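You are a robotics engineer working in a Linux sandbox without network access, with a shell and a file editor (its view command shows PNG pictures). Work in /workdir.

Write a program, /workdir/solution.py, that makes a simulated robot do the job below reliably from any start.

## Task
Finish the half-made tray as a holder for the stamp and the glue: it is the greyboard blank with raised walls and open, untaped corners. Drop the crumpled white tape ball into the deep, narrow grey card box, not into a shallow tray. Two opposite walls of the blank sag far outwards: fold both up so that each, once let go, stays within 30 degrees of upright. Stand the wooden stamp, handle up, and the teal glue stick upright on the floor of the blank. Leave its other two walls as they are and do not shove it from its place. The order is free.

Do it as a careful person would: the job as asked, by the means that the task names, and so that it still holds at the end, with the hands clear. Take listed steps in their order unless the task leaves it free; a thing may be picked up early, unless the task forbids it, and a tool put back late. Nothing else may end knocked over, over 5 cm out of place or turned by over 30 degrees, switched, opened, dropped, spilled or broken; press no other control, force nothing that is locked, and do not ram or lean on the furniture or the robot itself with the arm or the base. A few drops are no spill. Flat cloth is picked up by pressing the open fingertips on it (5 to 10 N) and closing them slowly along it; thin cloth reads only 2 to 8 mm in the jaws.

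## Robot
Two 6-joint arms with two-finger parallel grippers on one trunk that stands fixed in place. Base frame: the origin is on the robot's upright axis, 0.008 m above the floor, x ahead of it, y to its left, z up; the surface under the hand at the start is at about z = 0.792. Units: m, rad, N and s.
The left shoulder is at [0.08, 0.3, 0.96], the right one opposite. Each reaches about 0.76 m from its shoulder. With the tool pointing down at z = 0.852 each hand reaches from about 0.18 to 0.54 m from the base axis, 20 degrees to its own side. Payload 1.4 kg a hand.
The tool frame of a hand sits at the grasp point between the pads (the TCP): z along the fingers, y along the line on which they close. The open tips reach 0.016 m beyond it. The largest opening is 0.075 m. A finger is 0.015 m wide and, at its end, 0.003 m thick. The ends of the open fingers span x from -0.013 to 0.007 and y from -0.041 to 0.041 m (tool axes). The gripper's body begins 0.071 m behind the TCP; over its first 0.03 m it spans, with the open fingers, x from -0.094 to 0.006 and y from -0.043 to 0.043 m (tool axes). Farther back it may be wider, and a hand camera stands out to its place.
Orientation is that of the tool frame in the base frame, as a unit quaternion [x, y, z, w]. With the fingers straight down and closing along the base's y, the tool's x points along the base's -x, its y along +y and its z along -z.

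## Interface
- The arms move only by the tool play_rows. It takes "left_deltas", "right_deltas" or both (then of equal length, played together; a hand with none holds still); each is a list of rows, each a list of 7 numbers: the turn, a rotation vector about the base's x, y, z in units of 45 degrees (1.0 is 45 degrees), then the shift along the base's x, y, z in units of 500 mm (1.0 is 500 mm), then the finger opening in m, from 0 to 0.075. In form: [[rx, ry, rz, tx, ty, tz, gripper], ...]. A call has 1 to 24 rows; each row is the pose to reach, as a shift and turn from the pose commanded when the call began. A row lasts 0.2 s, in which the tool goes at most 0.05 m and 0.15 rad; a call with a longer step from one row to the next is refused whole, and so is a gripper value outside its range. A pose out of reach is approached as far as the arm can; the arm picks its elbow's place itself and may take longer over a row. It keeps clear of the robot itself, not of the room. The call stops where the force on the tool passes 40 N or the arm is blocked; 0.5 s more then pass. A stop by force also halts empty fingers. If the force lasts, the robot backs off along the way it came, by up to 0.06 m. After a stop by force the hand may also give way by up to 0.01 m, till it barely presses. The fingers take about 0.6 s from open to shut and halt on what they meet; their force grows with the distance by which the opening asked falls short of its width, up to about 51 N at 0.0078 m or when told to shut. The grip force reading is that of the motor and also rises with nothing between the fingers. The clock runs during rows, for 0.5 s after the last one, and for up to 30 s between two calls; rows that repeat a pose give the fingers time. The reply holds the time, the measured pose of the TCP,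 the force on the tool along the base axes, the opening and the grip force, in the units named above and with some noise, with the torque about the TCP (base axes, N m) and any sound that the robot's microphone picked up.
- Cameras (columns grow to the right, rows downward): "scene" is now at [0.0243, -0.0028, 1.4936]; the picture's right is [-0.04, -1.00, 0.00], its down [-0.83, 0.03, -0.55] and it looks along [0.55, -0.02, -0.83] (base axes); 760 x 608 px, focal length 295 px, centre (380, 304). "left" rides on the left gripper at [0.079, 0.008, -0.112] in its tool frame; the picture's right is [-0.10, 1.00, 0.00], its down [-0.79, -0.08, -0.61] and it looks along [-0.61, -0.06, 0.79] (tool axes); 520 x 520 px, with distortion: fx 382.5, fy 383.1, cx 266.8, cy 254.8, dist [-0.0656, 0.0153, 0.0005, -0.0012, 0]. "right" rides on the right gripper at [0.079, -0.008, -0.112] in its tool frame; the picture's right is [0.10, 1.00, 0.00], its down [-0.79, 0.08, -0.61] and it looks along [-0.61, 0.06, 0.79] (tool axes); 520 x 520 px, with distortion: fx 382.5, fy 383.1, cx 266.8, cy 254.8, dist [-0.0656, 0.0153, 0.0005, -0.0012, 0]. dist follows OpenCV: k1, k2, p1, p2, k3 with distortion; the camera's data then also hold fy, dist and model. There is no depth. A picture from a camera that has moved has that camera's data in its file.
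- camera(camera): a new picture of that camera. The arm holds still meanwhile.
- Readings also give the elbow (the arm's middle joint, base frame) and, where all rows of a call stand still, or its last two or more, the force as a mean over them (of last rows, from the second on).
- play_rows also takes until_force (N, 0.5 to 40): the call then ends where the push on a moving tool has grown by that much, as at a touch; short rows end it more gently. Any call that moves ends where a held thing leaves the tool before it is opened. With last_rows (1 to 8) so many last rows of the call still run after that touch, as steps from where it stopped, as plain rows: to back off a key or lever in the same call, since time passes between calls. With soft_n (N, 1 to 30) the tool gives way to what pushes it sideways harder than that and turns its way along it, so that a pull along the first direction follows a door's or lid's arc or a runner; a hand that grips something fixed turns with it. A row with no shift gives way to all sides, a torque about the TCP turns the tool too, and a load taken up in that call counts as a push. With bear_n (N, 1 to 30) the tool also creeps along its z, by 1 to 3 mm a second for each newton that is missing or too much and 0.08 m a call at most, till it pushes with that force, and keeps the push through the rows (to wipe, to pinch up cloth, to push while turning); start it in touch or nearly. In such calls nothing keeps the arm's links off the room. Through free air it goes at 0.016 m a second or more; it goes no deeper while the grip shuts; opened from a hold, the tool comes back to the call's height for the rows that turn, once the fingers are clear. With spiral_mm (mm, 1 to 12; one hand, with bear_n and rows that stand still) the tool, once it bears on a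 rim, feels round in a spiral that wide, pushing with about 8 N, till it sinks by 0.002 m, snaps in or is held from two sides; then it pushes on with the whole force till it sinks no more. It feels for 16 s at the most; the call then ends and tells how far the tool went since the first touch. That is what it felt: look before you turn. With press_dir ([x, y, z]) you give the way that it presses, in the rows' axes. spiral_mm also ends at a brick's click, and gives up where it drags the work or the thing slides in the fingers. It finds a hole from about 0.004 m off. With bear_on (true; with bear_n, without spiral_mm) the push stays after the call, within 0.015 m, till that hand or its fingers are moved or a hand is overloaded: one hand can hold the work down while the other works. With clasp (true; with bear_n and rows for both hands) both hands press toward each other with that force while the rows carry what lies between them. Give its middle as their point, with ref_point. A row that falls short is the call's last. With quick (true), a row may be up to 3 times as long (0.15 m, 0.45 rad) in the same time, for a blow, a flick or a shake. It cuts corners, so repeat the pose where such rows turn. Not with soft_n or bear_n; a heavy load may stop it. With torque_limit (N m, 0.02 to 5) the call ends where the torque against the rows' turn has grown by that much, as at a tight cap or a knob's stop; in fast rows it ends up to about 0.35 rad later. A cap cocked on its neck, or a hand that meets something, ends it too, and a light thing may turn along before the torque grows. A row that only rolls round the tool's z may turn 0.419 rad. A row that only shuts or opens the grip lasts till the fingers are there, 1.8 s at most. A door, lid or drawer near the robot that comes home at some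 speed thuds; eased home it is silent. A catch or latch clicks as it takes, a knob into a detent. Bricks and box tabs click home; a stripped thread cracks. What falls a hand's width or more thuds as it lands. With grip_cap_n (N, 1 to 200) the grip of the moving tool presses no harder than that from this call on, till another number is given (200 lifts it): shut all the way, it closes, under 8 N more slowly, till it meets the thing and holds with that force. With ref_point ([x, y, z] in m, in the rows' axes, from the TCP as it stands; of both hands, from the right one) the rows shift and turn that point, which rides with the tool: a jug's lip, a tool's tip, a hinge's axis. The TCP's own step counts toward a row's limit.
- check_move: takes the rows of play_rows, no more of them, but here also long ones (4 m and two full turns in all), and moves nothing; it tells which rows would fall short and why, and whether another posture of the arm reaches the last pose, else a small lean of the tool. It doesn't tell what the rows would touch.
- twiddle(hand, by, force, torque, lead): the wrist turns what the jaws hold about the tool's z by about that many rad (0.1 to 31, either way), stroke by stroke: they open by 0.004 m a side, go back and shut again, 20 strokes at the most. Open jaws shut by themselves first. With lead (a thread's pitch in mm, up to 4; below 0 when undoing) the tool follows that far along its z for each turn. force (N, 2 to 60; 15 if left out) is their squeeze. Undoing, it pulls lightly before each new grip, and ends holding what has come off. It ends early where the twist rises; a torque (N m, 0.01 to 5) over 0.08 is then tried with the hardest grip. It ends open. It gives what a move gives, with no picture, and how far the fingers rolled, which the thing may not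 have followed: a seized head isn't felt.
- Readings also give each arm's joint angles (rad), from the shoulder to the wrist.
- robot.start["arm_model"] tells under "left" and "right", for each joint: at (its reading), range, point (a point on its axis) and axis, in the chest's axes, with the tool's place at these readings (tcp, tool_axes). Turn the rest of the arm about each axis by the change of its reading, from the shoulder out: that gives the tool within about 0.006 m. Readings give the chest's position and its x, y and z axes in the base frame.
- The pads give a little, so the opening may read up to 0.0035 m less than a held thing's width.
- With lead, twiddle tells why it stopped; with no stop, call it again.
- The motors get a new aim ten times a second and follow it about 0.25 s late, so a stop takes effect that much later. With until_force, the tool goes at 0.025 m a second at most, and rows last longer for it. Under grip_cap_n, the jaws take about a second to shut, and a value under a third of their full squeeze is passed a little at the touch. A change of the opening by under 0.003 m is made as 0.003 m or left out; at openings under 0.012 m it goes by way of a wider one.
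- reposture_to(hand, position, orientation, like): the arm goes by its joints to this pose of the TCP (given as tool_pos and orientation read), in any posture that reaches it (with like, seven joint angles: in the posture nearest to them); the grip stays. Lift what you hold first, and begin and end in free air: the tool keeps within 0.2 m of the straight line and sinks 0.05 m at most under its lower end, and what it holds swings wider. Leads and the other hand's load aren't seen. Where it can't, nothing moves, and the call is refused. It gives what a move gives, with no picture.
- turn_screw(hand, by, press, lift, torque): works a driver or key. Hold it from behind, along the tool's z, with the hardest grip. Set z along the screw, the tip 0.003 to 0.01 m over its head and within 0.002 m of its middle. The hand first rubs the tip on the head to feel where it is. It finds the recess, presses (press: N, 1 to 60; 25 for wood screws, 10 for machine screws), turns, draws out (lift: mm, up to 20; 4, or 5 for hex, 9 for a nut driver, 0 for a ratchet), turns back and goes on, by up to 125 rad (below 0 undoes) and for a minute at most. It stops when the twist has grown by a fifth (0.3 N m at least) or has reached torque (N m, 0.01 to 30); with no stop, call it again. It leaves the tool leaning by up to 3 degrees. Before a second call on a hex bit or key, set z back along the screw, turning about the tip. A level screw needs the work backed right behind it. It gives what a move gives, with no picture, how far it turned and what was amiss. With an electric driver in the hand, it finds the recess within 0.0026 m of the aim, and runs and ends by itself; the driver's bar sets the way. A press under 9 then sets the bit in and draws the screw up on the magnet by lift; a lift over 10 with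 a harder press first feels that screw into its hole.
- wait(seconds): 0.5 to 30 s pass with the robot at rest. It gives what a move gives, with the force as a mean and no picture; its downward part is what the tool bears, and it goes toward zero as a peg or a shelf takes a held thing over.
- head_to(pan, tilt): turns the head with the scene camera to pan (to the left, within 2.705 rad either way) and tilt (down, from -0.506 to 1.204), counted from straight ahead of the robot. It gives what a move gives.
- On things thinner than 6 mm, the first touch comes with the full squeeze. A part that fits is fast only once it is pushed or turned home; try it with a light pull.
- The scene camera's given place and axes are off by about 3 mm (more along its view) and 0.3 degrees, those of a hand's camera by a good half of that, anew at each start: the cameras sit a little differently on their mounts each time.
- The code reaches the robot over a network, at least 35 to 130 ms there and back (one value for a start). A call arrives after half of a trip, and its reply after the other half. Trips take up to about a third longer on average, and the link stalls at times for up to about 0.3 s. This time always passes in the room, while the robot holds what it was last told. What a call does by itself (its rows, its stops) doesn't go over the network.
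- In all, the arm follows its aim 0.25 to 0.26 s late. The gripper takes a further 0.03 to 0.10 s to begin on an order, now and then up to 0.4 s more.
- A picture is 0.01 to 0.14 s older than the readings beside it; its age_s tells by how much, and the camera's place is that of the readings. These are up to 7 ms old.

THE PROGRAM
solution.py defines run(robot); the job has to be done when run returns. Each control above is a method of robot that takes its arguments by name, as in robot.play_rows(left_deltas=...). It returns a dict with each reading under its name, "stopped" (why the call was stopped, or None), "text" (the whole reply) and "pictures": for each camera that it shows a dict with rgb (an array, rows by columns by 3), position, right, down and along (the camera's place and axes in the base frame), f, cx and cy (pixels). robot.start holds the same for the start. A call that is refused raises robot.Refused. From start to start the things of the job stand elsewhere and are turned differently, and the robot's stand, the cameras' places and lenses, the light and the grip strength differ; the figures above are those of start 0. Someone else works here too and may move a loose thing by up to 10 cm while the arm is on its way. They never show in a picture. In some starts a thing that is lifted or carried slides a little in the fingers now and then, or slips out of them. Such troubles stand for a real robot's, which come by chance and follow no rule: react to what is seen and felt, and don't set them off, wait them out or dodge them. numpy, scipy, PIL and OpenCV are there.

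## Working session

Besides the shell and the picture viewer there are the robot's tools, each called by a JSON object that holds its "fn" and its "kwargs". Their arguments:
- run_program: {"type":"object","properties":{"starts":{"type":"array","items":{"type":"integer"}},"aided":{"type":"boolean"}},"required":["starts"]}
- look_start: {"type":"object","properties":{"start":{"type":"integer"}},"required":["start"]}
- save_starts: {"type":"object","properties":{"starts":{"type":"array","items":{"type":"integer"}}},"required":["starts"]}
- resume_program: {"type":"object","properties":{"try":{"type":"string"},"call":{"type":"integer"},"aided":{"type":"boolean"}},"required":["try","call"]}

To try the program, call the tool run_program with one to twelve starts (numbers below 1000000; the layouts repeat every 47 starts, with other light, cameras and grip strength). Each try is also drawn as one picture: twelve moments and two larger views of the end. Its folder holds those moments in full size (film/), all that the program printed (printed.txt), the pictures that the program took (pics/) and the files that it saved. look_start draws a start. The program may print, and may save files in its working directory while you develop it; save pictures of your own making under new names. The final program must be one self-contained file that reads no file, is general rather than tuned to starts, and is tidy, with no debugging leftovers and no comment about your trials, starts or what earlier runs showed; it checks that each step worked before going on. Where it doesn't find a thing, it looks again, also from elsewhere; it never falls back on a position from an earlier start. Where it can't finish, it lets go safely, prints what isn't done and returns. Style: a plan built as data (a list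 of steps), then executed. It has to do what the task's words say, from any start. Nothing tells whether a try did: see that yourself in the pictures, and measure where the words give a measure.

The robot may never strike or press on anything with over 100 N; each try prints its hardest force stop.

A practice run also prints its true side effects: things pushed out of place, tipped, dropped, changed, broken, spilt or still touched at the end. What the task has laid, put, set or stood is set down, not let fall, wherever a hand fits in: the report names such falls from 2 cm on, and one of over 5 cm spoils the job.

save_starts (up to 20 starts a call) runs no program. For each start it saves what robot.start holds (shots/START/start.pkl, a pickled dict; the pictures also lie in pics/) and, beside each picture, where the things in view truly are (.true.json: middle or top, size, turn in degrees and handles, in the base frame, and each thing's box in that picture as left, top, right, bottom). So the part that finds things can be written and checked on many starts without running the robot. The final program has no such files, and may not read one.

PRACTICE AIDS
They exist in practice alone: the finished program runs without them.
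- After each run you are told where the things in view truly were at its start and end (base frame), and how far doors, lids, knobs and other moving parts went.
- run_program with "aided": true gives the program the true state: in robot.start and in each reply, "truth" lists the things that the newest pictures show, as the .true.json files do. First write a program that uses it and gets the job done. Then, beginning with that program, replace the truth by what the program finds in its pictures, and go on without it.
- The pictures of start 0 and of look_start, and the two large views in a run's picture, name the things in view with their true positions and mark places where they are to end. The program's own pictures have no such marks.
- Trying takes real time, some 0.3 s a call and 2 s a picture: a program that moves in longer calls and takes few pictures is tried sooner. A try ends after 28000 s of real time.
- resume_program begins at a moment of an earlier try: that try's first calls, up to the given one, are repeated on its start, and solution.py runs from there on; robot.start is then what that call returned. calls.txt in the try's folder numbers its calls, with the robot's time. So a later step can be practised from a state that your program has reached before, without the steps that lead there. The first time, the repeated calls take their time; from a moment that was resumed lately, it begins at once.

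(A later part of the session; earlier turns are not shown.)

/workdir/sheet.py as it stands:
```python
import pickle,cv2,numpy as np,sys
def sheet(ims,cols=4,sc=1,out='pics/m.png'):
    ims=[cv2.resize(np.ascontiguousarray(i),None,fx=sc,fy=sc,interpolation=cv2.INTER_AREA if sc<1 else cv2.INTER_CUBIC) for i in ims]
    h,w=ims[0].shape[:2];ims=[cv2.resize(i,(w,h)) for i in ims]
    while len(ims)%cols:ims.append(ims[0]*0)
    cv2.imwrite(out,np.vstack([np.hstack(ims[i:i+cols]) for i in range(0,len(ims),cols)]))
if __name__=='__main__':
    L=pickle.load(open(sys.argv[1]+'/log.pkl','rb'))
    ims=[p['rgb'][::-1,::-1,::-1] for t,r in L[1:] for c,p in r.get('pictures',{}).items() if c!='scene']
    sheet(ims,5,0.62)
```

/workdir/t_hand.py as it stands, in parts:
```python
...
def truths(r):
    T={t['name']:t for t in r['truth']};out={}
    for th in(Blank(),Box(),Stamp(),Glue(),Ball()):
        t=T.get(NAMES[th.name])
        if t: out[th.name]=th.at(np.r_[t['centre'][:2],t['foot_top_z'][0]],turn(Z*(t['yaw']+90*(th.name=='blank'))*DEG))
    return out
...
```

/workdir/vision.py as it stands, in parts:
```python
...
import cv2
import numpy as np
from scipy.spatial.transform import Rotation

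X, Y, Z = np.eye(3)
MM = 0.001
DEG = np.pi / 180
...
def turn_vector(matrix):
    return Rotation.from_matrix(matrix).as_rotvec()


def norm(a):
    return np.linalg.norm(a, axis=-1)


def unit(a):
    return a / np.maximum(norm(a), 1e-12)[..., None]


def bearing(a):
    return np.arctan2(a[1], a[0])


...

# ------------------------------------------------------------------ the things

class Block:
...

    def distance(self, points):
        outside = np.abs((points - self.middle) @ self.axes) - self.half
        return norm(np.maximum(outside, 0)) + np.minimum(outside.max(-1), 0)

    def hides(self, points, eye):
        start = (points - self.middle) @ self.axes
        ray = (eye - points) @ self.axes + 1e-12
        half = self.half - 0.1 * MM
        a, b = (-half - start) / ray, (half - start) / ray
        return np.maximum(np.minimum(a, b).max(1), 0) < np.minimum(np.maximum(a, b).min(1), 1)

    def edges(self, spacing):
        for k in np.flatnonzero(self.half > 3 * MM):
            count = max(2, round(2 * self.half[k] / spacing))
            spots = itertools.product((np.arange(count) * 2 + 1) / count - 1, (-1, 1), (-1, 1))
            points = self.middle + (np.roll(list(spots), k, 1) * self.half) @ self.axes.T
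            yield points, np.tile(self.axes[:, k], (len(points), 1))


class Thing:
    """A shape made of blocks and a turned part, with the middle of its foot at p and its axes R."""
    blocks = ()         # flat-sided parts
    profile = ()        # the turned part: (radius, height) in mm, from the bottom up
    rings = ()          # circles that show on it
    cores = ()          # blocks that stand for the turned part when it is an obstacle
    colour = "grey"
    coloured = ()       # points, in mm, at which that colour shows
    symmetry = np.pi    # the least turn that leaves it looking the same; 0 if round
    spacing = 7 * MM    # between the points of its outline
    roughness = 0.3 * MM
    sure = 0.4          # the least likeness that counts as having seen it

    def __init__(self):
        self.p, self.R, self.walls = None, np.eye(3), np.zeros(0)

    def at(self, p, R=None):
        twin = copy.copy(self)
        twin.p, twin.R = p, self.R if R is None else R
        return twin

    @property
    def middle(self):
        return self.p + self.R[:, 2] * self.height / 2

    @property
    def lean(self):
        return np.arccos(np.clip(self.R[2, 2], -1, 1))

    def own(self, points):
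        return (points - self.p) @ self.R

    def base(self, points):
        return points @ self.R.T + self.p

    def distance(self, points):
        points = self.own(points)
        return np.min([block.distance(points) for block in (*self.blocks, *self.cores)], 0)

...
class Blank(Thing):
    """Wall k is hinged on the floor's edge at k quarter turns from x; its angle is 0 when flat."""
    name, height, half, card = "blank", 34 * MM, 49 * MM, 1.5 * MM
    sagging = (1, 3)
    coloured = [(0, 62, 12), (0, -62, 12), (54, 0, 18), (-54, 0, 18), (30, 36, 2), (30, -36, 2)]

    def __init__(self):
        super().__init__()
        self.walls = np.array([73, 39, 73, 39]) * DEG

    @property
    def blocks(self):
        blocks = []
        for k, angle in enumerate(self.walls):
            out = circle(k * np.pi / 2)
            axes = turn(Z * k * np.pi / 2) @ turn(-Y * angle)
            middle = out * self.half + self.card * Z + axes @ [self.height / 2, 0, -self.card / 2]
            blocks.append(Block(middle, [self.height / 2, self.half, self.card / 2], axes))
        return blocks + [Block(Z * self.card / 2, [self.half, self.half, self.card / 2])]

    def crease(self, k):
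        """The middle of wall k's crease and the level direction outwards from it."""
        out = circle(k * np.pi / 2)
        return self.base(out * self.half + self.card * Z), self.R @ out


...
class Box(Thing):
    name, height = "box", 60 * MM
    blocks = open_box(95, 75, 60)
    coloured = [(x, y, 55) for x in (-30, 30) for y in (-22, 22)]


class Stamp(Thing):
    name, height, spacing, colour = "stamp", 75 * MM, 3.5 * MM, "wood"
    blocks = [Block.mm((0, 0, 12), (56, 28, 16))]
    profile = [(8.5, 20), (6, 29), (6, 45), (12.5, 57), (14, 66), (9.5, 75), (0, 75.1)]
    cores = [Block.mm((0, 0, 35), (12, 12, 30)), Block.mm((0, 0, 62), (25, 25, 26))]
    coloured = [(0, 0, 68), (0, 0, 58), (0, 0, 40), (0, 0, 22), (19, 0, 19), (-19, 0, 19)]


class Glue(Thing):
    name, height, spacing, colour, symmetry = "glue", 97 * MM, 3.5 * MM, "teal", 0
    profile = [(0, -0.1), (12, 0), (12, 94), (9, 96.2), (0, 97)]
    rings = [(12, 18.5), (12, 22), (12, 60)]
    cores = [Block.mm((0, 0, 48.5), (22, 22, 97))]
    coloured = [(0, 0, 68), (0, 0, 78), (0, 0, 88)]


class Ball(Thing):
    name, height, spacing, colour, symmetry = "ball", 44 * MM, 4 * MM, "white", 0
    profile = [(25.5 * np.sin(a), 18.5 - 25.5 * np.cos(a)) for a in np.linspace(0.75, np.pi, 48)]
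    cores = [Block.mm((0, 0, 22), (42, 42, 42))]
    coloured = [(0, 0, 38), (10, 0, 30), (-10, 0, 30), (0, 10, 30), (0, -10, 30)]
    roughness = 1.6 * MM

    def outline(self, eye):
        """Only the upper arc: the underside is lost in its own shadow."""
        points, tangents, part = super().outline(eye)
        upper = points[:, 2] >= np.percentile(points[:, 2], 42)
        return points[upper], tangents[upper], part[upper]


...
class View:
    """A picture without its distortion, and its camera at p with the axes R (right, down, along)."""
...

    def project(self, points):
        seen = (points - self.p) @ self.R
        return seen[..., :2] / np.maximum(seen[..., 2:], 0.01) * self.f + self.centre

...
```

```bash
cd /workdir && cat > motion.py <<'EOF'
from vision import *


# ------------------------------------------------------------------ the arms

FAST, STEADY, SLOW = 0.04, 0.02, 0.008                  # metres a row
LAG = np.array([4, 12, 10, 7, 6, 6]) * 0.001            # by which friction holds each joint back, in rad
WIDE = 0.075
FULL_GRIP = 200

# Cross-sections of the hand in mm, in the tool's axes: x from and to, y from and to, z.
FINGER = [(-6, 2, 0, 3, 16), (-17, 6, 0, 6, -6), (-76, 6, 0, 28, -62)]
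PLATE = [(-94, 7, -45, 45, -62), (-94, 7, -45, 45, -101)]
MOTOR = [(-74, -14, -30, 30, -101), (-74, -14, -30, 30, -200)]
CAMERA = [(72, 100, -20, 20, -105), (72, 100, -20, 20, -135)]


class Trouble(Exception):
    """Something is not as it should be, so the step is begun anew."""


def skin(sections):
    """Points all over each of the solids between these cross-sections."""
    grid = np.array(list(itertools.product(np.linspace(0, 1, 5), repeat=3)))
    u, v, w = grid[(grid % 1 == 0).any(1)].T
    solids = []
    for first, second in zip(sections, sections[1:]):
        x0, x1, y0, y1, z = np.outer(first, 1 - w) + np.outer(second, w)
        solids.append(np.c_[x0 + u * (x1 - x0), y0 + v * (y1 - y0), z] * MM)
    return np.array(solids)


FINGER_SKIN = skin(FINGER)
BODY_SKIN = np.vstack([skin(PLATE), skin(MOTOR), skin(CAMERA)])


def fingers(opening):
    finger = FINGER_SKIN + Y * opening / 2
    return np.vstack([finger, finger * [1, -1, 1]])


def between(rows, at):
    """The rows interpolated at fractional row numbers."""
    return np.column_stack([np.interp(at, np.arange(len(rows)), column) for column in np.transpose(rows)])


class Linkage:
    """One arm's joints: yaw, shoulder, elbow (0 when straight), wrist pitch, wrist yaw and roll."""

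    def __init__(self, model, chest):
        foot, shoulder, _, elbow, wrist, knuckle, flange = np.array(model["point"]) + chest
        tool = np.array(model["tool_axes"])
        knuckle = flange + tool[2] * ((knuckle - flange) @ tool[2])
        self.origin = np.r_[foot[:2], shoulder[2]]
        links = np.diff([self.origin, shoulder, elbow, wrist, knuckle], axis=0)
        self.lengths = norm(links)
        self.tcp = tool @ (model["tcp"] + chest - knuckle)
        straight = model["at"][3] - np.arccos(unit(links[1]) @ unit(links[2]))
        limits = np.delete(model["range"], 2, 0)
        self.low, self.high = limits.T - [0, 0, straight, -straight, limits[4].mean(), 0]
        self.low[2] = 0.22

    def forward(self, joints):
        links = [X * self.lengths[0], *np.outer(self.lengths[1:], Z), np.zeros(3), self.tcp]
        tool = pose(self.origin)
        for axis, angle, link in zip((Z, Y, Y, Y, X, Z), np.moveaxis(joints, -1, 0), links):
            tool = tool @ about(axis, angle) @ pose(link)
        return tool

    def inverse(self, tool):
        out, upper, fore, last = self.lengths
        x, y, z = np.moveaxis(place(tool) - tool[..., :3, :3] @ self.tcp - self.origin, -1, 0)
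        yaw = np.arctan2(y, x)
        axes = about(Z, -yaw) @ tool
        pitch = np.arctan2(axes[..., 0, 2], axes[..., 2, 2]) % (2 * np.pi)
        ahead, up = np.hypot(x, y) - out - last * np.sin(pitch), z - last * np.cos(pitch)
        elbow = np.arccos(np.clip((ahead ** 2 + up ** 2 - upper ** 2 - fore ** 2) / (2 * upper * fore), -1, 1))
        shoulder = np.arctan2(ahead, up) - np.arctan2(fore * np.sin(elbow), upper + fore * np.cos(elbow))
        return np.stack([yaw, shoulder, elbow, pitch - shoulder - elbow,
                         -np.arcsin(np.clip(axes[..., 1, 2], -1, 1)),
                         np.arctan2(axes[..., 1, 0], axes[..., 1, 1])], -1)

    def within(self, joints, margin=0.015):
        return ((joints > self.low + margin) & (joints < self.high - margin)).all(-1)


class Arm:
    """Moves one hand. Poses are true ones: the readings, corrected by what its camera has shown."""

    def __init__(self, robot, side):
        self.robot, self.side = robot, side
        self.linkage = Linkage(robot.start["arm_model"][side], np.array(robot.start["chest position"]))
        self.offset, self.twist, self.measured = np.zeros(3), np.eye(4), False
        self.held = self.grasp = None                   # grasp: the hand's pose in the held thing's axes
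        self.read(robot.start)
        self.aim, self.jaws = self.joints, WIDE         # as last commanded

    def read(self, reply):
        axes = Rotation.from_quat(reply[self.side + "_orientation"]).as_matrix()
        self.reading = pose(reply[self.side + "_tool_pos"], axes)
        self.joints = self.linkage.inverse(self.reading)
        self.opening = reply[self.side + "_opening"]
        self.carry_along()

    def carry_along(self):
        if self.held:
            self.held.pose = self.pose @ inv(self.grasp)

    @property
    def pose(self):
        return pose(self.offset) @ self.reading @ self.twist

    def correct(self, true_pose):
        self.offset = place(true_pose) - place(self.reading)
        self.twist = pose(R=(inv(self.reading) @ true_pose)[:3, :3])
        self.carry_along()

    def pose_at(self, joints):
        return pose(self.offset) @ self.linkage.forward(joints) @ self.twist

    def joints_for(self, poses):
        return self.linkage.inverse(pose(-self.offset) @ poses @ self.twist.T)

    def strain(self, poses):
        """How awkward each pose is for the arm; infinite if it is out of easy reach."""
        joints = self.joints_for(poses)
        cost = (4 * np.maximum(0.9 - joints[..., 2], 0) ** 2 + 4 * np.maximum(joints[..., 3] - 1.5, 0) ** 2
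                + 0.6 * joints[..., 4] ** 2 + 0.3 * joints[..., 5] ** 2 + 2 * (1 + poses[..., 2, 2]))
        return np.where(self.linkage.within(joints, [0.1, 0.1, 0.22, 0.08, 0.3, 0.1]), cost, np.inf)

    def play(self, aims, **options):
        """Play rows of joint angles and an opening; gives why the arm stopped short, if it did."""
        for first in range(0, len(aims), 24):
            part = aims[first:first + 24]
            start, poses = self.linkage.forward(self.aim), self.linkage.forward(part[:, :6])
            rows = np.c_[turn_vector((poses @ inv(start))[:, :3, :3]) / (45 * DEG),
                         (place(poses) - place(start)) / 0.5, np.clip(part[:, 6], 0, WIDE)]
            reply = self.robot.play_rows(**{self.side + "_deltas": rows.tolist()}, **options)
            self.read(reply)
            self.aim, self.jaws = part[-1, :6], part[-1, 6]
            if reply["stopped"] or "out of reach" in reply["text"]:
                self.aim = self.joints
                return reply["stopped"] or "out of reach"
        return None

    def follow(self, postures, pace, openings=None):
        """Go through these postures, each joint's aim leading it by as much as it lags."""
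        keys = np.vstack([np.r_[self.joints, self.jaws],
                          np.c_[postures, np.broadcast_to(self.jaws if openings is None else openings,
                                                          len(postures))]])
        lead = np.r_[LAG, 0] * np.clip(np.diff(keys, axis=0) / 0.002, -1, 1)
        keys = np.vstack([np.r_[self.aim, self.jaws], *np.stack([keys[:-1] + lead, keys[1:] + lead], 1)])
        fine = np.linspace(0, len(keys) - 1, 16 * len(keys) - 15)
        poses = self.linkage.forward(between(keys, fine)[:, :6])
        shift, angle = apart(poses[1:], poses[:-1])
        time = np.r_[0, np.cumsum(np.maximum(shift, angle / 3.2) / pace + 1e-6)]
        rows = np.linspace(0, time[-1], int(time[-1]) + 2)[1:]
        stopped = self.play(between(keys, np.interp(rows, time, fine)))
        if stopped:
            raise Trouble(f"the {self.side} arm stopped: {stopped}")

    def reach(self, poses):
        joints = self.joints_for(poses)
        if not self.linkage.within(joints).all():
            raise Trouble(f"a pose is out of the {self.side} arm's reach")
        return joints

    def move(self, goal, pace=STEADY, exact=False):
        """Go there in a straight line; if exact, make up for what the readings show to be missing."""
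        self.follow(self.reach(line(self.pose, goal)[1:]), pace)
        for _ in range(2 if exact else 0):
            if apart(self.pose, goal)[0] > 1.6 * MM:
                self.follow([self.reach(goal)], STEADY)

    def grip(self, opening, force=None):
        options = {"grip_cap_n": force} if force else {}
        self.play(np.array([np.r_[self.aim, opening]] * 2), **options)
EOF
python3 - <<'EOF'
s=open('vision.py').read()
s=s.replace('''import numpy as np
from scipy''','''import numpy as np
from numpy.linalg import inv
from scipy''')
s=s.replace('''# ------------------------------------------------------------------ the things
''','''def pose(p=np.zeros(3), R=np.eye(3)):
    """A 4 x 4 pose, or an array of them."""
    matrix = np.zeros(np.broadcast_shapes(np.shape(p)[:-1], np.shape(R)[:-2]) + (4, 4))
    matrix[..., :3, :3], matrix[..., :3, 3], matrix[..., 3, 3] = R, p, 1
    return matrix


def about(axis, angles):
    angles, cross = np.asarray(angles)[..., None, None], np.cross(np.eye(3), axis)
    return pose(R=np.eye(3) + np.sin(angles) * cross + (1 - np.cos(angles)) * (cross @ cross))


def place(poses):
    return poses[..., :3, 3]


def carried(poses, points):
    """The points as each of the poses places them, in one list."""
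    poses = np.reshape(poses, (-1, 4, 4))
    return (points.reshape(-1, 3) @ poses[:, :3, :3].transpose(0, 2, 1) + place(poses)[:, None]).reshape(-1, 3)


def apart(a, b):
    """The distance and the angle between poses."""
    cosine = ((a[..., :3, :3] * b[..., :3, :3]).sum((-1, -2)) - 1) / 2
    return norm(place(a) - place(b)), np.arccos(np.clip(cosine, -1, 1))


def line(start, goal, step=0.02):
    shift, angle = apart(start, goal)
    shares = np.linspace(0, 1, int(max(shift, angle / 5) / step) + 2)[:, None]
    turns = Rotation.from_rotvec(shares * turn_vector((goal @ inv(start))[:3, :3])).as_matrix()
    return pose(place(start) + shares * (place(goal) - place(start)), turns @ start[:3, :3])


# ------------------------------------------------------------------ the things
''')
s=s.replace('''    @property
    def middle(self):''','''    def adopt(self, twin):
        self.p, self.R, self.walls = twin.p, twin.R, twin.walls

    @property
    def pose(self):
        return pose(self.p, self.R)

    @pose.setter
    def pose(self, matrix):
        self.p, self.R = place(matrix), matrix[:3, :3]

    @property
    def middle(self):''')
s=s.replace('''    def hides(self, points, eye):
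        points, eye = self.own(points), self.own(eye)''','''    def skin(self):
        """Points on its edges, in its own axes."""
        return np.vstack([edge[0] for block in (*self.blocks, *self.cores) for edge in block.edges(12 * MM)])

    def hides(self, points, eye):
        points, eye = self.own(points), self.own(eye)''')
s=s.replace('''    coloured = [(0, 0, 68), (0, 0, 58), (0, 0, 40), (0, 0, 22), (19, 0, 19), (-19, 0, 19)]
''','''    coloured = [(0, 0, 68), (0, 0, 58), (0, 0, 40), (0, 0, 22), (19, 0, 19), (-19, 0, 19)]
    hold, width, squeeze = 63 * MM, 28 * MM, 25
''')
s=s.replace('''    coloured = [(0, 0, 68), (0, 0, 78), (0, 0, 88)]
''','''    coloured = [(0, 0, 68), (0, 0, 78), (0, 0, 88)]
    hold, width, squeeze = 70 * MM, 24 * MM, 18
''')
s=s.replace('''    roughness = 1.6 * MM

    def outline''','''    roughness, sure = 1.6 * MM, 0.2
    hold, width, squeeze = 23 * MM, 46 * MM, 14

    def outline''')
s=s.replace('''    def project(self, points):''','''    @property
    def pose(self):
        return pose(self.p, self.R)

    def project(self, points):''')
open('vision.py','w').write(s)
EOF
cat > t_kin.py <<'EOF'
from motion import *
import pickle
np.set_printoptions(precision=3,suppress=True,linewidth=200)
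L=pickle.load(open('runs/007_start1/log.pkl','rb'))
class R: start=L[0][1]
for side in('left','right'):
    a=Arm(R,side);print(a.linkage.lengths,a.linkage.tcp,a.linkage.low,a.linkage.high)
    for t,r in L[::7]:
        if 'right_tool_pos' in r:
            a.read(r);print(a.joints,np.delete(r[side+'_joint angles'],2),np.array(apart(a.linkage.forward(a.joints),a.reading)))
print(L[1][1]['text'][:900])
EOF
python3 t_kin.py
```

```text
[0.02  0.264 0.252 0.074] [ 0.044 -0.     0.166] [-2.583 -1.536  0.22  -1.296 -1.536 -2.059] [3.019 2.059 2.814 1.776 1.536 2.059]
[ 0.004  0.465  1.375  1.318 -0.006  0.004] [-0.003  0.463  1.616  1.077  1.578 -0.003] [0. 0.]
[ 0.003  0.441  1.194  1.538 -0.008  0.003] [-0.003  0.44   1.435  1.299  1.58  -0.003] [0. 0.]
[-0.15   0.446  1.186  0.976  0.105 -0.016] [0.15  0.447 1.426 0.737 1.468 0.016] [0. 0.]
[ 0.453  0.043  1.553  1.609 -0.05   0.231] [-0.452  0.04   1.796  1.367  1.621 -0.23 ] [0. 0.]
[0.014 0.006 1.191 1.668 0.764 0.977] [-0.014  0.005  1.431  1.426  0.806 -0.976] [0. 0.]
[0.014 0.006 1.192 1.667 0.764 0.976] [-0.014  0.005  1.431  1.426  0.806 -0.976] [0. 0.]
[0.02  0.264 0.252 0.074] [0.044 0.    0.166] [-2.583 -1.536  0.22  -1.296 -1.536 -2.059] [3.019 2.059 2.814 1.776 1.536 2.059]
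[-0.005  0.467  1.391  1.286  0.008 -0.007] [-0.005  0.468  1.63   1.047  1.578 -0.005] [0. 0.]
[-0.005  0.037  1.571  1.534  0.006 -0.005] [-0.005  0.038  1.808  1.295  1.576 -0.005] [0. 0.]
[-0.006  0.038  1.57   1.536  0.006 -0.004] [-0.007  0.038  1.808  1.295  1.576 -0.005] [0. 0.]
[-0.006  0.038  1.57   1.536  0.006 -0.004] [-0.007  0.038  1.808  1.295  1.576 -0.005] [0. 0.]
[0.36  0.295 1.298 1.062 0.176 1.882] [0.361 0.297 1.536 0.824 1.749 1.883] [0. 0.]
[ 0.559  0.472  1.056  1.174  0.266 -1.071] [ 0.559  0.473  1.293  0.935  1.836 -1.07 ] [0. 0.]
t: 1.0
left_tool_pos: [0.3936, 0.3028, 0.8896]
left_orientation: [0.0, 1.0, 0.003, -0.008]
left_ft_force: [-0.2, -0.5, 0.6]
left_ft_torque: [0.0, 0.01, 0.01]
left_opening: 0.0749
left_finger_force: 0.0
left_joint angles: [-0.003, 0.463, 0.0, 1.616, 1.077, 1.58, -0.003]
left_elbow: [0.1981, 0.3009, 1.196]
right_tool_pos: [0.3961, -0.3037, 0.9379]
right_orientation: [0.0, 1.0, -0.003, -0.01]
right_ft_force: [1.3, 0.3, -2.2]
right_ft_torque: [0.01, -0.07, -0.05]
right_opening: 0.0749
right_finger_force: 0.1
right_joint angles: [-0.007, 0.443, 0.0, 1.45, 1.267, 1.578, -0.005]
right_elbow: [0.193, -0.3009, 1.1981]
right joints allow a turn about the tool's z of: [2.094, -2.094]
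chest position: [0.0, 0.0001, 0.9601]
chest axes: [[1.0, 0.0, 0.0], [0.0, 1.0, 0.0], [0.0, 0.0, 1.0]]
head pan, tilt: [-0.199, 0.984]
```

```bash
cd /workdir && cat > plan.py <<'EOF'
from motion import *


# ------------------------------------------------------------------ finding ways

TABLE = 0.80            # the table's rough height, until a hand's camera has measured it
BLOCKED = 100           # the cost of a way on which the hand would touch something
LIFT = 48 * MM          # takes a thing over the blank's walls or the box's rim
BACK = pose(-Z * 60 * MM)
DOWN = about(Y, np.pi)


def slants(headings, tilts):
    """Orientations of the hand with its jaws level, its fingers tilted from straight down towards a heading."""
    return (about(Z, headings)[:, None] @ about(Y, -np.asarray(tilts)) @ DOWN).reshape(-1, 4, 4)


SLANTS = slants(np.arange(0, 360, 10) * DEG, np.arange(0, 81, 5) * DEG)


def tightness(gaps, ample=0.03):
    gaps = np.array(gaps)
    return (3 * np.maximum(1 - gaps / ample, 0) ** 2 + BLOCKED * (gaps < 2 * MM)).sum()


def cheapest(costs, extra):
    """The least of cost plus extra(*index), and its index. extra is asked only where it can matter."""
    best, choice = BLOCKED, None
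    for index in zip(*np.unravel_index(np.argsort(costs, axis=None), costs.shape)):
        if costs[index] >= best:
            break
        total = costs[index] + extra(*index)
        if total < best:
            best, choice = total, index
    return best, choice


class Bench:
    """What is known of the table and the things on it, and how a hand can move among them."""

    def __init__(self):
        self.table = TABLE
        self.things = self.blank, self.box, self.stamp, self.glue, self.ball = (
            Blank(), Box(), Stamp(), Glue(), Ball())

    def known(self, *but):
        return [thing for thing in self.things if thing.p is not None and thing not in but]

    def crowding(self, poses, opening, *but):
        """The cost of how near the hand comes to the table and the things at these poses."""
        tips, body = carried(poses, fingers(opening)), carried(poses, BODY_SKIN)
        gaps = [min(thing.gap(tips), thing.gap(body) - 6 * MM) for thing in self.known(*but)]
        return (tightness(gaps + [body[:, 2].min() - self.table - 6 * MM])
                + tightness([tips[:, 2].min() - self.table], 5 * MM))

    def route(self, arm, goal):
        """Postures from where the arm is to the goal, raised as far as the things between ask for."""
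        ends = np.array([arm.joints, goal])
        routes, rises = [], np.array([0, 0.05, 0.1, 0.17, 0.25, 0.35])
        for rise in rises:
            raised = np.minimum(ends + np.array([0, -rise, 0, rise, 0, 0]), arm.linkage.high - 0.05)
            routes.append(np.array([ends[0], *between(raised, [0.05, 0.95]), goal]))

        def cost(index):
            poses = arm.pose_at(between(routes[index], np.r_[0.6, np.linspace(1, 2, 20), 2.4]))
            skins = [fingers(arm.opening).reshape(-1, 3), BODY_SKIN]
            if arm.held:
                skins.append(carried(inv(arm.grasp), arm.held.skin()))
            points, things = carried(poses, np.vstack(skins)), self.known(arm.held)
            afar = np.min([norm((points - thing.p)[:, :2]) for thing in things] or [1], 0)
            clutter = self.table + np.interp(afar, [0.2, 0.3], [0.025, 0.11])
            gaps = np.min([points[:, 2] - clutter] + [thing.gaps(points) for thing in things], 0)
            return sum(np.maximum(1 - gaps.reshape(len(poses), -1).min(1) / 0.035, 0) ** 2)

        choice = cheapest(2 * rises, cost)[1]
        return routes[choice[0] if choice else -1][1:]

    def viewpoint(self, arm, thing, like=None):
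        """The cost and the pose for a good look at the thing, on the way to the pose like, if given."""
        offsets = pose(-np.array([[0.01, 0, 0.13], [0.01, 0, 0.16], [0.005, 0, 0.2]]))
        poses = (pose(thing.middle) @ SLANTS[:, None] @ offsets).reshape(-1, 4, 4)
        costs = (arm.strain(poses) + 5 * norm(place(poses) - thing.middle)
                 + 60 * np.maximum(self.table + 0.135 - place(poses)[:, 2], 0))
        if like is not None:
            costs += 3 * apart(poses, like)[1] ** 2

        def cost(index):
            eye = carried(poses[index], skin(CAMERA)).mean(0)
            points = thing.base(thing.skin())
            hidden = sum(other.hides(points, eye).mean() for other in self.known(thing, arm.held))
            return 3 * hidden + self.crowding(poses[index], WIDE, arm.held)

        best, choice = cheapest(costs, cost)
        return best, choice and poses[choice]

    def pick_costs(self, arm, thing, poses):
        keys = np.stack([poses @ BACK, poses, pose(Z * LIFT) @ poses], 1)
        costs = arm.strain(keys).max(1)
        for index in np.flatnonzero(costs < BLOCKED):
            costs[index] += self.crowding(keys[index], thing.gape, thing)
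        return costs

    def way_to_put(self, arm, thing, grasps, pick_costs, targets, target_costs):
        """The best pair of a grasp and a target: its cost, the grasp, and the thing's pose when put."""
        poses = targets @ (np.eye(4) if thing is self.ball else grasps[:, None])
        costs = np.maximum(arm.strain(poses), arm.strain(pose(Z * LIFT) @ poses))
        costs = costs + pick_costs[:, None] + target_costs
        poses, seen = np.broadcast_to(poses, costs.shape + (4, 4)), {}

        def cost(*index):
            hand, key = poses[index], (poses[index].round(3) + 0.0).tobytes()
            if key not in seen:
                seen[key] = self.crowding([pose(Z * LIFT) @ hand, hand, hand @ BACK], thing.release, thing)
            return seen[key]

        best, choice = cheapest(costs, cost)
        return (best, grasps[choice[0]], poses[choice] @ inv(grasps[choice[0]])) if choice else (best, None, None)

    def way_to_move(self, arm, thing, targets):
        grasps = thing.grasps(SLANTS)
        costs = self.pick_costs(arm, thing, thing.pose @ grasps)
        free = costs < BLOCKED
        return self.way_to_put(arm, thing, grasps[free], costs[free], *targets)

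    def targets_in_box(self, ball):
        """Poses of the hand at which the ball hangs in the box's mouth, and their costs."""
        heights = self.box.height + np.array([0, 8, 18]) * MM
        poses = pose(self.box.p + np.outer(heights, Z))[:, None] @ SLANTS
        return poses.reshape(-1, 4, 4), np.repeat([0, 0.8, 3], len(SLANTS))

    def targets_in_blank(self, thing):
        """Poses at which the thing stands in its own half of the blank's floor, and their costs."""
        spots = np.array([(x, thing.half_of_blank * y, 1.5) for x in (-20, 0, 20) for y in (12, 18, 24)]) * MM
        poses = self.blank.pose @ pose(spots)[:, None] @ about(Z, np.arange(0, 360, 10) * DEG)
        costs = np.repeat((24 - np.abs(spots[:, 1]) / MM) / 8, poses.shape[1])
        poses, points = poses.reshape(-1, 4, 4), thing.skin()
        for index, target in enumerate(poses):
            stood = carried(target, points)
            inside = self.blank.half - np.abs(self.blank.own(stood)[:, :2]).max()
            gaps = [other.gap(stood) for other in self.known(thing, self.blank)]
            costs[index] += 2 * tightness(gaps + [inside], 16 * MM)
        return poses[costs < BLOCKED], costs[costs < BLOCKED]

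    def way_to_fold(self, arm, k):
        """The cost and the hand's pose, in the blank's axes, with its shut fingertips over wall k's crease."""
        blank = self.blank
        hinge, out = blank.crease(k)
        turns = pose(R=blank.R) @ slants(np.array([0, np.pi]), np.arange(20, 61, 5) * DEG)
        ahead = unit(turns[:, :3, 2] * [1, 1, 0]) * np.array([10, -15])[:, None, None] * MM
        poses = (pose(hinge + ahead + Z * 6.5 * MM) @ turns @ pose([-2 * MM, 0, -16 * MM])).reshape(-1, 4, 4)
        keys = pose([out * 16 * MM + Z * LIFT, out * 16 * MM, Z * 12 * MM, Z * LIFT]) @ poses[:, None]
        costs = arm.strain(keys).max(1) + np.repeat([0, 0.7], len(turns))
        best, choice = cheapest(costs, lambda index: self.crowding(keys[index], 40 * MM, blank))
        return best, choice and inv(blank.pose) @ poses[choice]
EOF
python3 - <<'EOF'
s=open('vision.py').read()
s=s.replace('''    def distance(self, points):
        points = self.own(points)
        return np.min([block.distance(points) for block in (*self.blocks, *self.cores)], 0)
''','''    def gaps(self, points):
        """Each point's distance from it, up to 0.04 m."""
        gaps, near = np.full(len(points), 0.04), norm(points - self.middle) < self.radius + 0.04
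        if near.any():
            points = self.own(points[near])
            gaps[near] = np.min([block.distance(points) for block in (*self.blocks, *self.cores)], 0)
        return gaps

    def gap(self, points):
        return self.gaps(points).min()

    @property
    def gape(self):
        """The opening with which the fingers come to it."""
        return min(self.width + 40 * MM, 75 * MM)

    @property
    def release(self):
        """The opening with which they leave it."""
        return self.width + 18 * MM

    def grasps(self, turns):
        return pose(Z * self.hold) @ turns
''')
s=s.replace('name, height, half, card = "blank", 34 * MM, 49 * MM, 1.5 * MM','name, height, radius, half, card = "blank", 34 * MM, 95 * MM, 49 * MM, 1.5 * MM')
s=s.replace('name, height = "box", 60 * MM','name, height, radius = "box", 60 * MM, 68 * MM')
s=s.replace('''    colour = "grey"
''','''    radius = 50 * MM    # of a sphere that holds it
    colour = "grey"
''')
s=s.replace('hold, width, squeeze = 63 * MM, 28 * MM, 25','hold, width, squeeze, half_of_blank = 63 * MM, 28 * MM, 25, -1')
s=s.replace('hold, width, squeeze = 70 * MM, 24 * MM, 18','hold, width, squeeze, half_of_blank = 70 * MM, 24 * MM, 18, 1')
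open('vision.py','w').write(s)
EOF
cat > t_plan.py <<'EOF'
from plan import *
from t_hand import truths
import pickle,json,sys,time
def desc(T): return f'h{bearing(np.cross(T[:3,1],Z))/DEG:+3.0f}t{np.arccos(-T[2,2])/DEG:2.0f}'
def setup(s):
    class R: start=pickle.load(open(f'shots/{s}/start.pkl','rb'))
    T=truths({'truth':sum((json.load(open(f'shots/{s}/pics/000_{c}.true.json'))['things'] for c in('scene','left','right')),[])})
    b=Bench();b.table=T['blank'].p[2]
    for th in b.things:
        if th.name in T:th.adopt(T[th.name])
    return b,[Arm(R,'left'),Arm(R,'right')]
if __name__=='__main__':
  for s in map(int,sys.argv[1:]):
    b,arms=setup(s);o=f'{s:2d}';t0=time.time()
    def mv(th,tg):
        global o
        if th.p is None or b.box.p is None and th is b.ball:o+=' | ?';return
        tg=tg(th);w=[b.way_to_move(a,th,tg) for a in arms];k=np.argmin([x[0] for x in w]);c,g,t=w[k]
        if g is None:o+=f' | {th.name} NONE';th.p=None;return
        o+=f' | {th.name[:2]} {"LR"[k]} {c:4.1f} {desc(th.pose@g)}>{desc(t@g)}'
        th.pose=t
        if th is b.ball:th.p=None
    mv(b.ball,b.targets_in_box)
    for k in(3,1):
        w=[b.way_to_fold(a,k) for a in arms];i=np.argmin([x[0] for x in w]);o+=f' | {"LR"[i]} {w[i][0]:.1f} {desc(w[i][1])[4:] if w[i][1] is not None else "NONE"}';b.blank.walls[k]=75*DEG
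    mv(b.stamp,b.targets_in_blank);mv(b.glue,b.targets_in_blank)
    print(o,round(time.time()-t0),flush=True)
EOF
export OMP_NUM_THREADS=1; python3 t_plan.py $(seq 0 23) > a.txt & OMP_NUM_THREADS=1 python3 t_plan.py $(seq 24 46) > b.txt; wait; cat a.txt b.txt
```

```text
 0 | ba L  4.2 h-36t40>h-20t35 | R 0.3 t30 | L 1.1 t40 | st R  3.8 h+35t60>h -8t60 | gl L  1.8 h-46t40>h-58t40 1
 1 | ball NONE | R 1.5 t35 | R 1.9 t45 | st R  1.8 h+26t40>h+24t40 | gl L  3.5 h-19t55>h-56t55 1
 2 | ba L  4.1 h-23t40>h +0t35 | R 1.3 t45 | L 0.6 t40 | st R  2.3 h-10t50>h+45t50 | gl L  3.2 h+64t40>h-65t40 1
 3 | ba L  7.9 h-15t50>h-50t50 | R 0.4 t30 | L 100.0 NONE | st R  2.4 h+44t40>h -7t40 | gl R  2.4 h+67t45>h+53t45 1
 4 | ba L  8.0 h-43t45>h-30t60 | R 0.3 t25 | R 0.6 t35 | st R  2.7 h+15t35>h-35t35 | gl L  2.0 h-27t45>h-65t45 1
 5 | ba L  5.0 h-30t40>h-60t45 | R 0.5 t35 | L 1.3 t40 | st R  3.5 h+49t55>h-22t55 | gl L  1.8 h-43t40>h-52t40 1
 6 | ba L  4.6 h-29t45>h-10t45 | R 0.9 t40 | L 0.8 t40 | st R  2.1 h-10t45>h+39t45 | gl L  2.0 h+21t45>h-61t45 1
 7 | ba R  7.6 h+15t35>h+10t65 | R 0.3 t30 | R 0.7 t40 | st R  2.0 h+13t45>h+23t45 | gl R  2.6 h+39t50>h+53t50 1
 8 | ba L  6.5 h-36t50>h-10t50 | R 0.3 t30 | R 1.3 t40 | st R  3.4 h+24t50>h-38t50 | gl R  2.1 h+60t40>h+42t40 1
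 9 | ba L  4.9 h-22t45>h-20t35 | R 0.3 t25 | L 100.0 NONE | st R  2.5 h+26t50>h+36t50 | gl L  1.9 h-53t45>h-64t45 1
10 | ba L  4.9 h-31t45>h+20t45 | R 0.5 t35 | L 0.8 t40 | st R  3.1 h+12t60>h+27t60 | gl L  2.1 h+16t45>h-63t45 1
11 | ba L  5.6 h-36t45>h+30t45 | R 0.4 t30 | L 0.9 t40 | st R  3.2 h+36t50>h-28t50 | gl L  2.0 h-19t45>h-68t45 1
12 | ba L  7.6 h-17t50>h +0t40 | R 1.2 t45 | L 100.0 NONE | st R  3.2 h+36t55>h -9t55 | gl L  2.9 h-69t50>h-49t50 1
13 | ba L  5.6 h-34t45>h-50t45 | R 0.3 t30 | R 1.1 t40 | st R  3.7 h+42t55>h-36t55 | gl L  2.8 h +2t55>h-76t55 1
14 | ba R  3.8 h-31t 0>h-60t 5 | R 0.1 t20 | R 1.0 t20 | ? | gl R  0.6 h+48t15>h-43t15 1
15 | ba L  7.1 h-31t50>h-10t45 | R 0.5 t40 | R 2.2 t45 | st R  1.9 h -5t45>h+37t45 | gl L  2.5 h-26t55>h-63t55 1
16 | ba L  4.8 h-29t45>h-20t40 | R 0.6 t35 | L 2.3 t40 | st R  2.5 h+10t55>h+49t55 | gl L  2.3 h-11t45>h-51t45 1
17 | ba L  7.5 h-28t50>h-40t45 | R 0.5 t35 | L 100.0 NONE | stamp NONE | gl R  1.7 h+22t50>h+50t50 0
18 | ba R 10.8 h+18t40>h+30t75 | R 0.4 t35 | R 1.3 t40 | st R  6.1 h+27t65>h+36t65 | gl L  2.8 h-22t55>h-54t55 1
19 | ball NONE | R 0.4 t30 | R 0.9 t40 | st R  2.5 h+27t45>h-19t45 | gl R  5.6 h+36t55>h+51t55 0
20 | ba L  4.9 h-10t45>h-10t30 | R 0.2 t25 | R 1.9 t30 | st R  2.9 h+24t55>h-12t55 | gl R  1.7 h+51t35>h+48t35 1
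21 | ba R  7.1 h+15t35>h+60t50 | R 0.3 t30 | L 100.0 NONE | st R  6.8 h+30t65>h-17t65 | gl R  2.4 h -2t45>h+53t45 1
22 | ba L  4.9 h-38t45>h-10t40 | R 0.4 t35 | R 1.5 t40 | st R  3.7 h+25t60>h+60t60 | gl L  2.3 h+24t50>h-60t50 1
23 | ba R  9.4 h+16t40>h+10t70 | R 0.4 t35 | L 100.0 NONE | st R  3.4 h+35t50>h-26t50 | gl R  3.1 h+36t40>h +4t40 1
24 | ba L  5.9 h-32t50>h +0t50 | R 0.6 t40 | L 1.7 t45 | st R  2.7 h+20t55>h+26t55 | gl L  2.7 h+24t55>h-64t55 1
25 | ba R  5.1 h+17t35>h+30t45 | R 0.4 t30 | R 1.8 t40 | st R  8.1 h+36t65>h+15t65 | gl R  6.3 h +5t45>h+55t45 1
26 | ba L  5.8 h-27t45>h-20t55 | R 2.6 t40 | L 0.8 t40 | st R  3.0 h+60t50>h +1t50 | gl L  2.1 h+17t45>h-59t45 1
27 | ball NONE | R 0.4 t35 | R 1.5 t45 | st R  4.1 h+37t55>h-36t55 | gl L  2.9 h-12t60>h-66t60 1
28 | ba L  5.0 h-31t45>h +0t50 | R 0.6 t40 | L 1.3 t45 | st R  3.3 h+18t60>h+47t60 | gl L  2.2 h -2t50>h-63t50 1
29 | ba L  4.3 h-27t45>h +0t35 | R 0.6 t35 | L 0.7 t40 | st R  2.4 h+24t50>h+21t50 | gl L  3.5 h+17t40>h-49t40 1
30 | ba L  4.8 h +3t40>h+10t20 | R 0.3 t30 | L 100.0 NONE | st R  2.1 h-49t35>h+61t35 | gl L  1.5 h -7t35>h-69t35 1
31 | ba L  4.5 h-13t45>h-10t40 | L 100.0 NONE | L 2.7 t40 | st R  2.4 h+44t50>h+35t50 | gl L  2.1 h-41t40>h-45t40 1
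32 | ba R  5.8 h+16t40>h -0t55 | R 0.4 t35 | L 100.0 NONE | st R  1.7 h -0t40>h+34t40 | gl L  3.6 h+12t60>h-56t60 1
33 | ba L  5.2 h-24t45>h+20t40 | R 0.5 t35 | L 1.9 t40 | st R  3.9 h+32t55>h-26t55 | gl L  1.9 h-30t40>h-56t40 1
34 | ba R  9.1 h+20t40>h+40t70 | R 0.7 t35 | R 1.0 t40 | st R  2.4 h +5t45>h-12t45 | gl R  2.6 h+49t45>h+48t45 1
35 | ba L  4.8 h-37t40>h-10t40 | R 1.3 t40 | L 0.7 t40 | st R  2.3 h-29t35>h+71t35 | gl L  1.9 h-41t40>h-49t40 1
36 | ba L  5.7 h-46t45>h-30t45 | R 0.2 t20 | R 0.5 t35 | st R  1.6 h+17t35>h+32t35 | gl R  1.6 h+12t40>h+62t40 1
37 | ba R  4.0 h-19t 0>h-10t30 | R 0.2 t20 | R 0.2 t20 | st R  1.2 h-18t 5>h-41t 5 | gl R  2.3 h+32t35>h+29t35 1
38 | ba L  5.6 h-35t45>h +0t55 | R 0.3 t25 | R 0.8 t40 | st R  3.3 h +1t45>h+73t45 | gl L  2.4 h -1t50>h-67t50 1
39 | ba L  7.4 h +5t50>h+10t45 | R 2.0 t45 | L 100.0 NONE | st R  3.2 h-16t55>h+53t55 | gl L  2.2 h-31t50>h-57t50 1
40 | ba R  8.3 h+15t40>h+30t70 | R 0.6 t40 | R 2.2 t45 | st R  5.0 h+32t60>h+63t60 | gl L  7.8 h-27t65>h-67t65 0
41 | ba L  8.2 h-27t50>h-10t55 | R 0.5 t35 | R 1.3 t45 | st R  2.6 h+56t40>h +1t40 | gl L  2.6 h +5t55>h-59t55 1
42 | ball NONE | L 100.0 NONE | R 0.9 t40 | st R  1.7 h -3t35>h+34t35 | gl L  3.2 h-51t55>h-56t55 1
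43 | ba R  5.5 h+17t35>h+10t55 | R 0.3 t30 | R 2.1 t40 | st R  1.5 h -8t35>h+45t35 | gl L  3.8 h-29t60>h-55t60 1
44 | ba L  6.3 h-34t50>h-10t45 | R 0.5 t35 | R 2.5 t45 | st R  4.9 h+27t60>h-36t60 | gl L  2.8 h-32t55>h-66t55 1
45 | ba R  9.1 h+15t35>h+20t60 | R 0.3 t30 | R 1.1 t40 | st R  2.9 h+16t55>h -7t55 | gl R  2.1 h+17t45>h+53t45 1
46 | ball NONE | R 0.4 t35 | R 1.4 t45 | st R  2.3 h-10t50>h+44t50 | gl R  3.3 h+44t55>h+54t55 0
```

```bash
cd /workdir && cat > t_lay.py <<'EOF'
from t_plan import *
from sheet import sheet
ims=[]
for s in map(int,sys.argv[1:]):
    b,arms=setup(s);o=f'{s:2d} yaw {bearing(b.blank.R[:,0])/DEG:+.0f}'
    for th in b.things[:4]:
        o+=f' | {th.name} L{norm((th.p-arms[0].linkage.origin)[:2]):.3f} R{norm((th.p-arms[1].linkage.origin)[:2]):.3f} '+str((b.blank.own(th.p)[:2]/MM).round())
    print(o)
    pic=pickle.load(open(f'shots/{s}/start.pkl','rb'))['pictures']['scene'];u=View(pic).project(b.blank.p+[0,.05,0])
    im=cv2.resize(cv2.getRectSubPix(pic['rgb'][:,:,::-1].copy(),(240,130),tuple(u)),None,fx=1.7,fy=1.7,interpolation=cv2.INTER_CUBIC);cv2.putText(im,str(s),(5,20),0,.7,(0,0,255),2);ims.append(im)
sheet(ims,4)
EOF
python3 t_lay.py 1 19 27 42 46 17 3 9 12 21 23 30 31 32 39 40
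```

```text
 1 yaw -6 | blank L0.675 R0.590 [0. 0.] | box L0.605 R0.745 [ 11. 249.] | stamp L0.739 R0.524 [ -18. -140.] | glue L0.622 R0.682 [  9. 157.]
19 yaw -9 | blank L0.700 R0.566 [0. 0.] | box L0.642 R0.741 [ 30. 263.] | stamp L0.839 R0.589 [  70. -148.] | glue L0.617 R0.660 [-10. 187.]
27 yaw -6 | blank L0.681 R0.582 [0. 0.] | box L0.606 R0.755 [ 15. 277.] | stamp L0.761 R0.647 [ 80. -21.] | glue L0.592 R0.664 [-19. 179.]
42 yaw -6 | blank L0.686 R0.567 [0. 0.] | box L0.599 R0.746 [ 14. 293.] | stamp L0.740 R0.515 [ -16. -112.] | glue L0.586 R0.652 [-21. 192.]
46 yaw -6 | blank L0.703 R0.587 [0. 0.] | box L0.709 R0.769 [ 91. 209.] | stamp L0.884 R0.634 [  94. -182.] | glue L0.592 R0.661 [-35. 194.]
17 yaw +0 | blank L0.666 R0.589 [0. 0.] | box L0.590 R0.758 [ 33. 269.] | stamp L0.820 R0.722 [154. -46.] | glue L0.589 R0.621 [-22. 112.]
 3 yaw -7 | blank L0.654 R0.571 [0. 0.] | box L0.622 R0.672 [ 25. 143.] | stamp L0.798 R0.557 [  50. -183.] | glue L0.520 R0.548 [-101.   98.]
 9 yaw -4 | blank L0.621 R0.538 [0. 0.] | box L0.565 R0.694 [ 34. 218.] | stamp L0.740 R0.641 [124. -25.] | glue L0.542 R0.574 [-29. 108.]
12 yaw +1 | blank L0.659 R0.636 [0. 0.] | box L0.590 R0.717 [ -3. 164.] | stamp L0.780 R0.639 [  50. -142.] | glue L0.504 R0.585 [-121.  100.]
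21 yaw -7 | blank L0.671 R0.561 [0. 0.] | box L0.608 R0.635 [ -2. 141.] | stamp L0.814 R0.694 [153. -20.] | glue L0.496 R0.573 [-111.  169.]
23 yaw -6 | blank L0.709 R0.584 [0. 0.] | box L0.663 R0.707 [ 34. 191.] | stamp L0.823 R0.610 [  60. -114.] | glue L0.586 R0.556 [-86.  99.]
30 yaw +1 | blank L0.586 R0.556 [0. 0.] | box L0.500 R0.714 [ 12. 244.] | stamp L0.715 R0.503 [   8. -187.] | glue L0.483 R0.552 [-64.  88.]
31 yaw +5 | blank L0.620 R0.635 [0. 0.] | box L0.585 R0.730 [ 29. 140.] | stamp L0.662 R0.566 [ -32. -112.] | glue L0.528 R0.774 [ -2. 252.]
32 yaw -6 | blank L0.709 R0.587 [0. 0.] | box L0.645 R0.652 [ -2. 140.] | stamp L0.823 R0.550 [   7. -180.] | glue L0.516 R0.677 [-95. 283.]
39 yaw +3 | blank L0.641 R0.665 [0. 0.] | box L0.605 R0.811 [ 33. 216.] | stamp L0.769 R0.637 [  30. -183.] | glue L0.548 R0.657 [-62.  86.]
40 yaw -7 | blank L0.703 R0.603 [0. 0.] | box L0.632 R0.717 [  1. 206.] | stamp L0.793 R0.679 [ 91. -19.] | glue L0.703 R0.700 [ 49. 113.]
```

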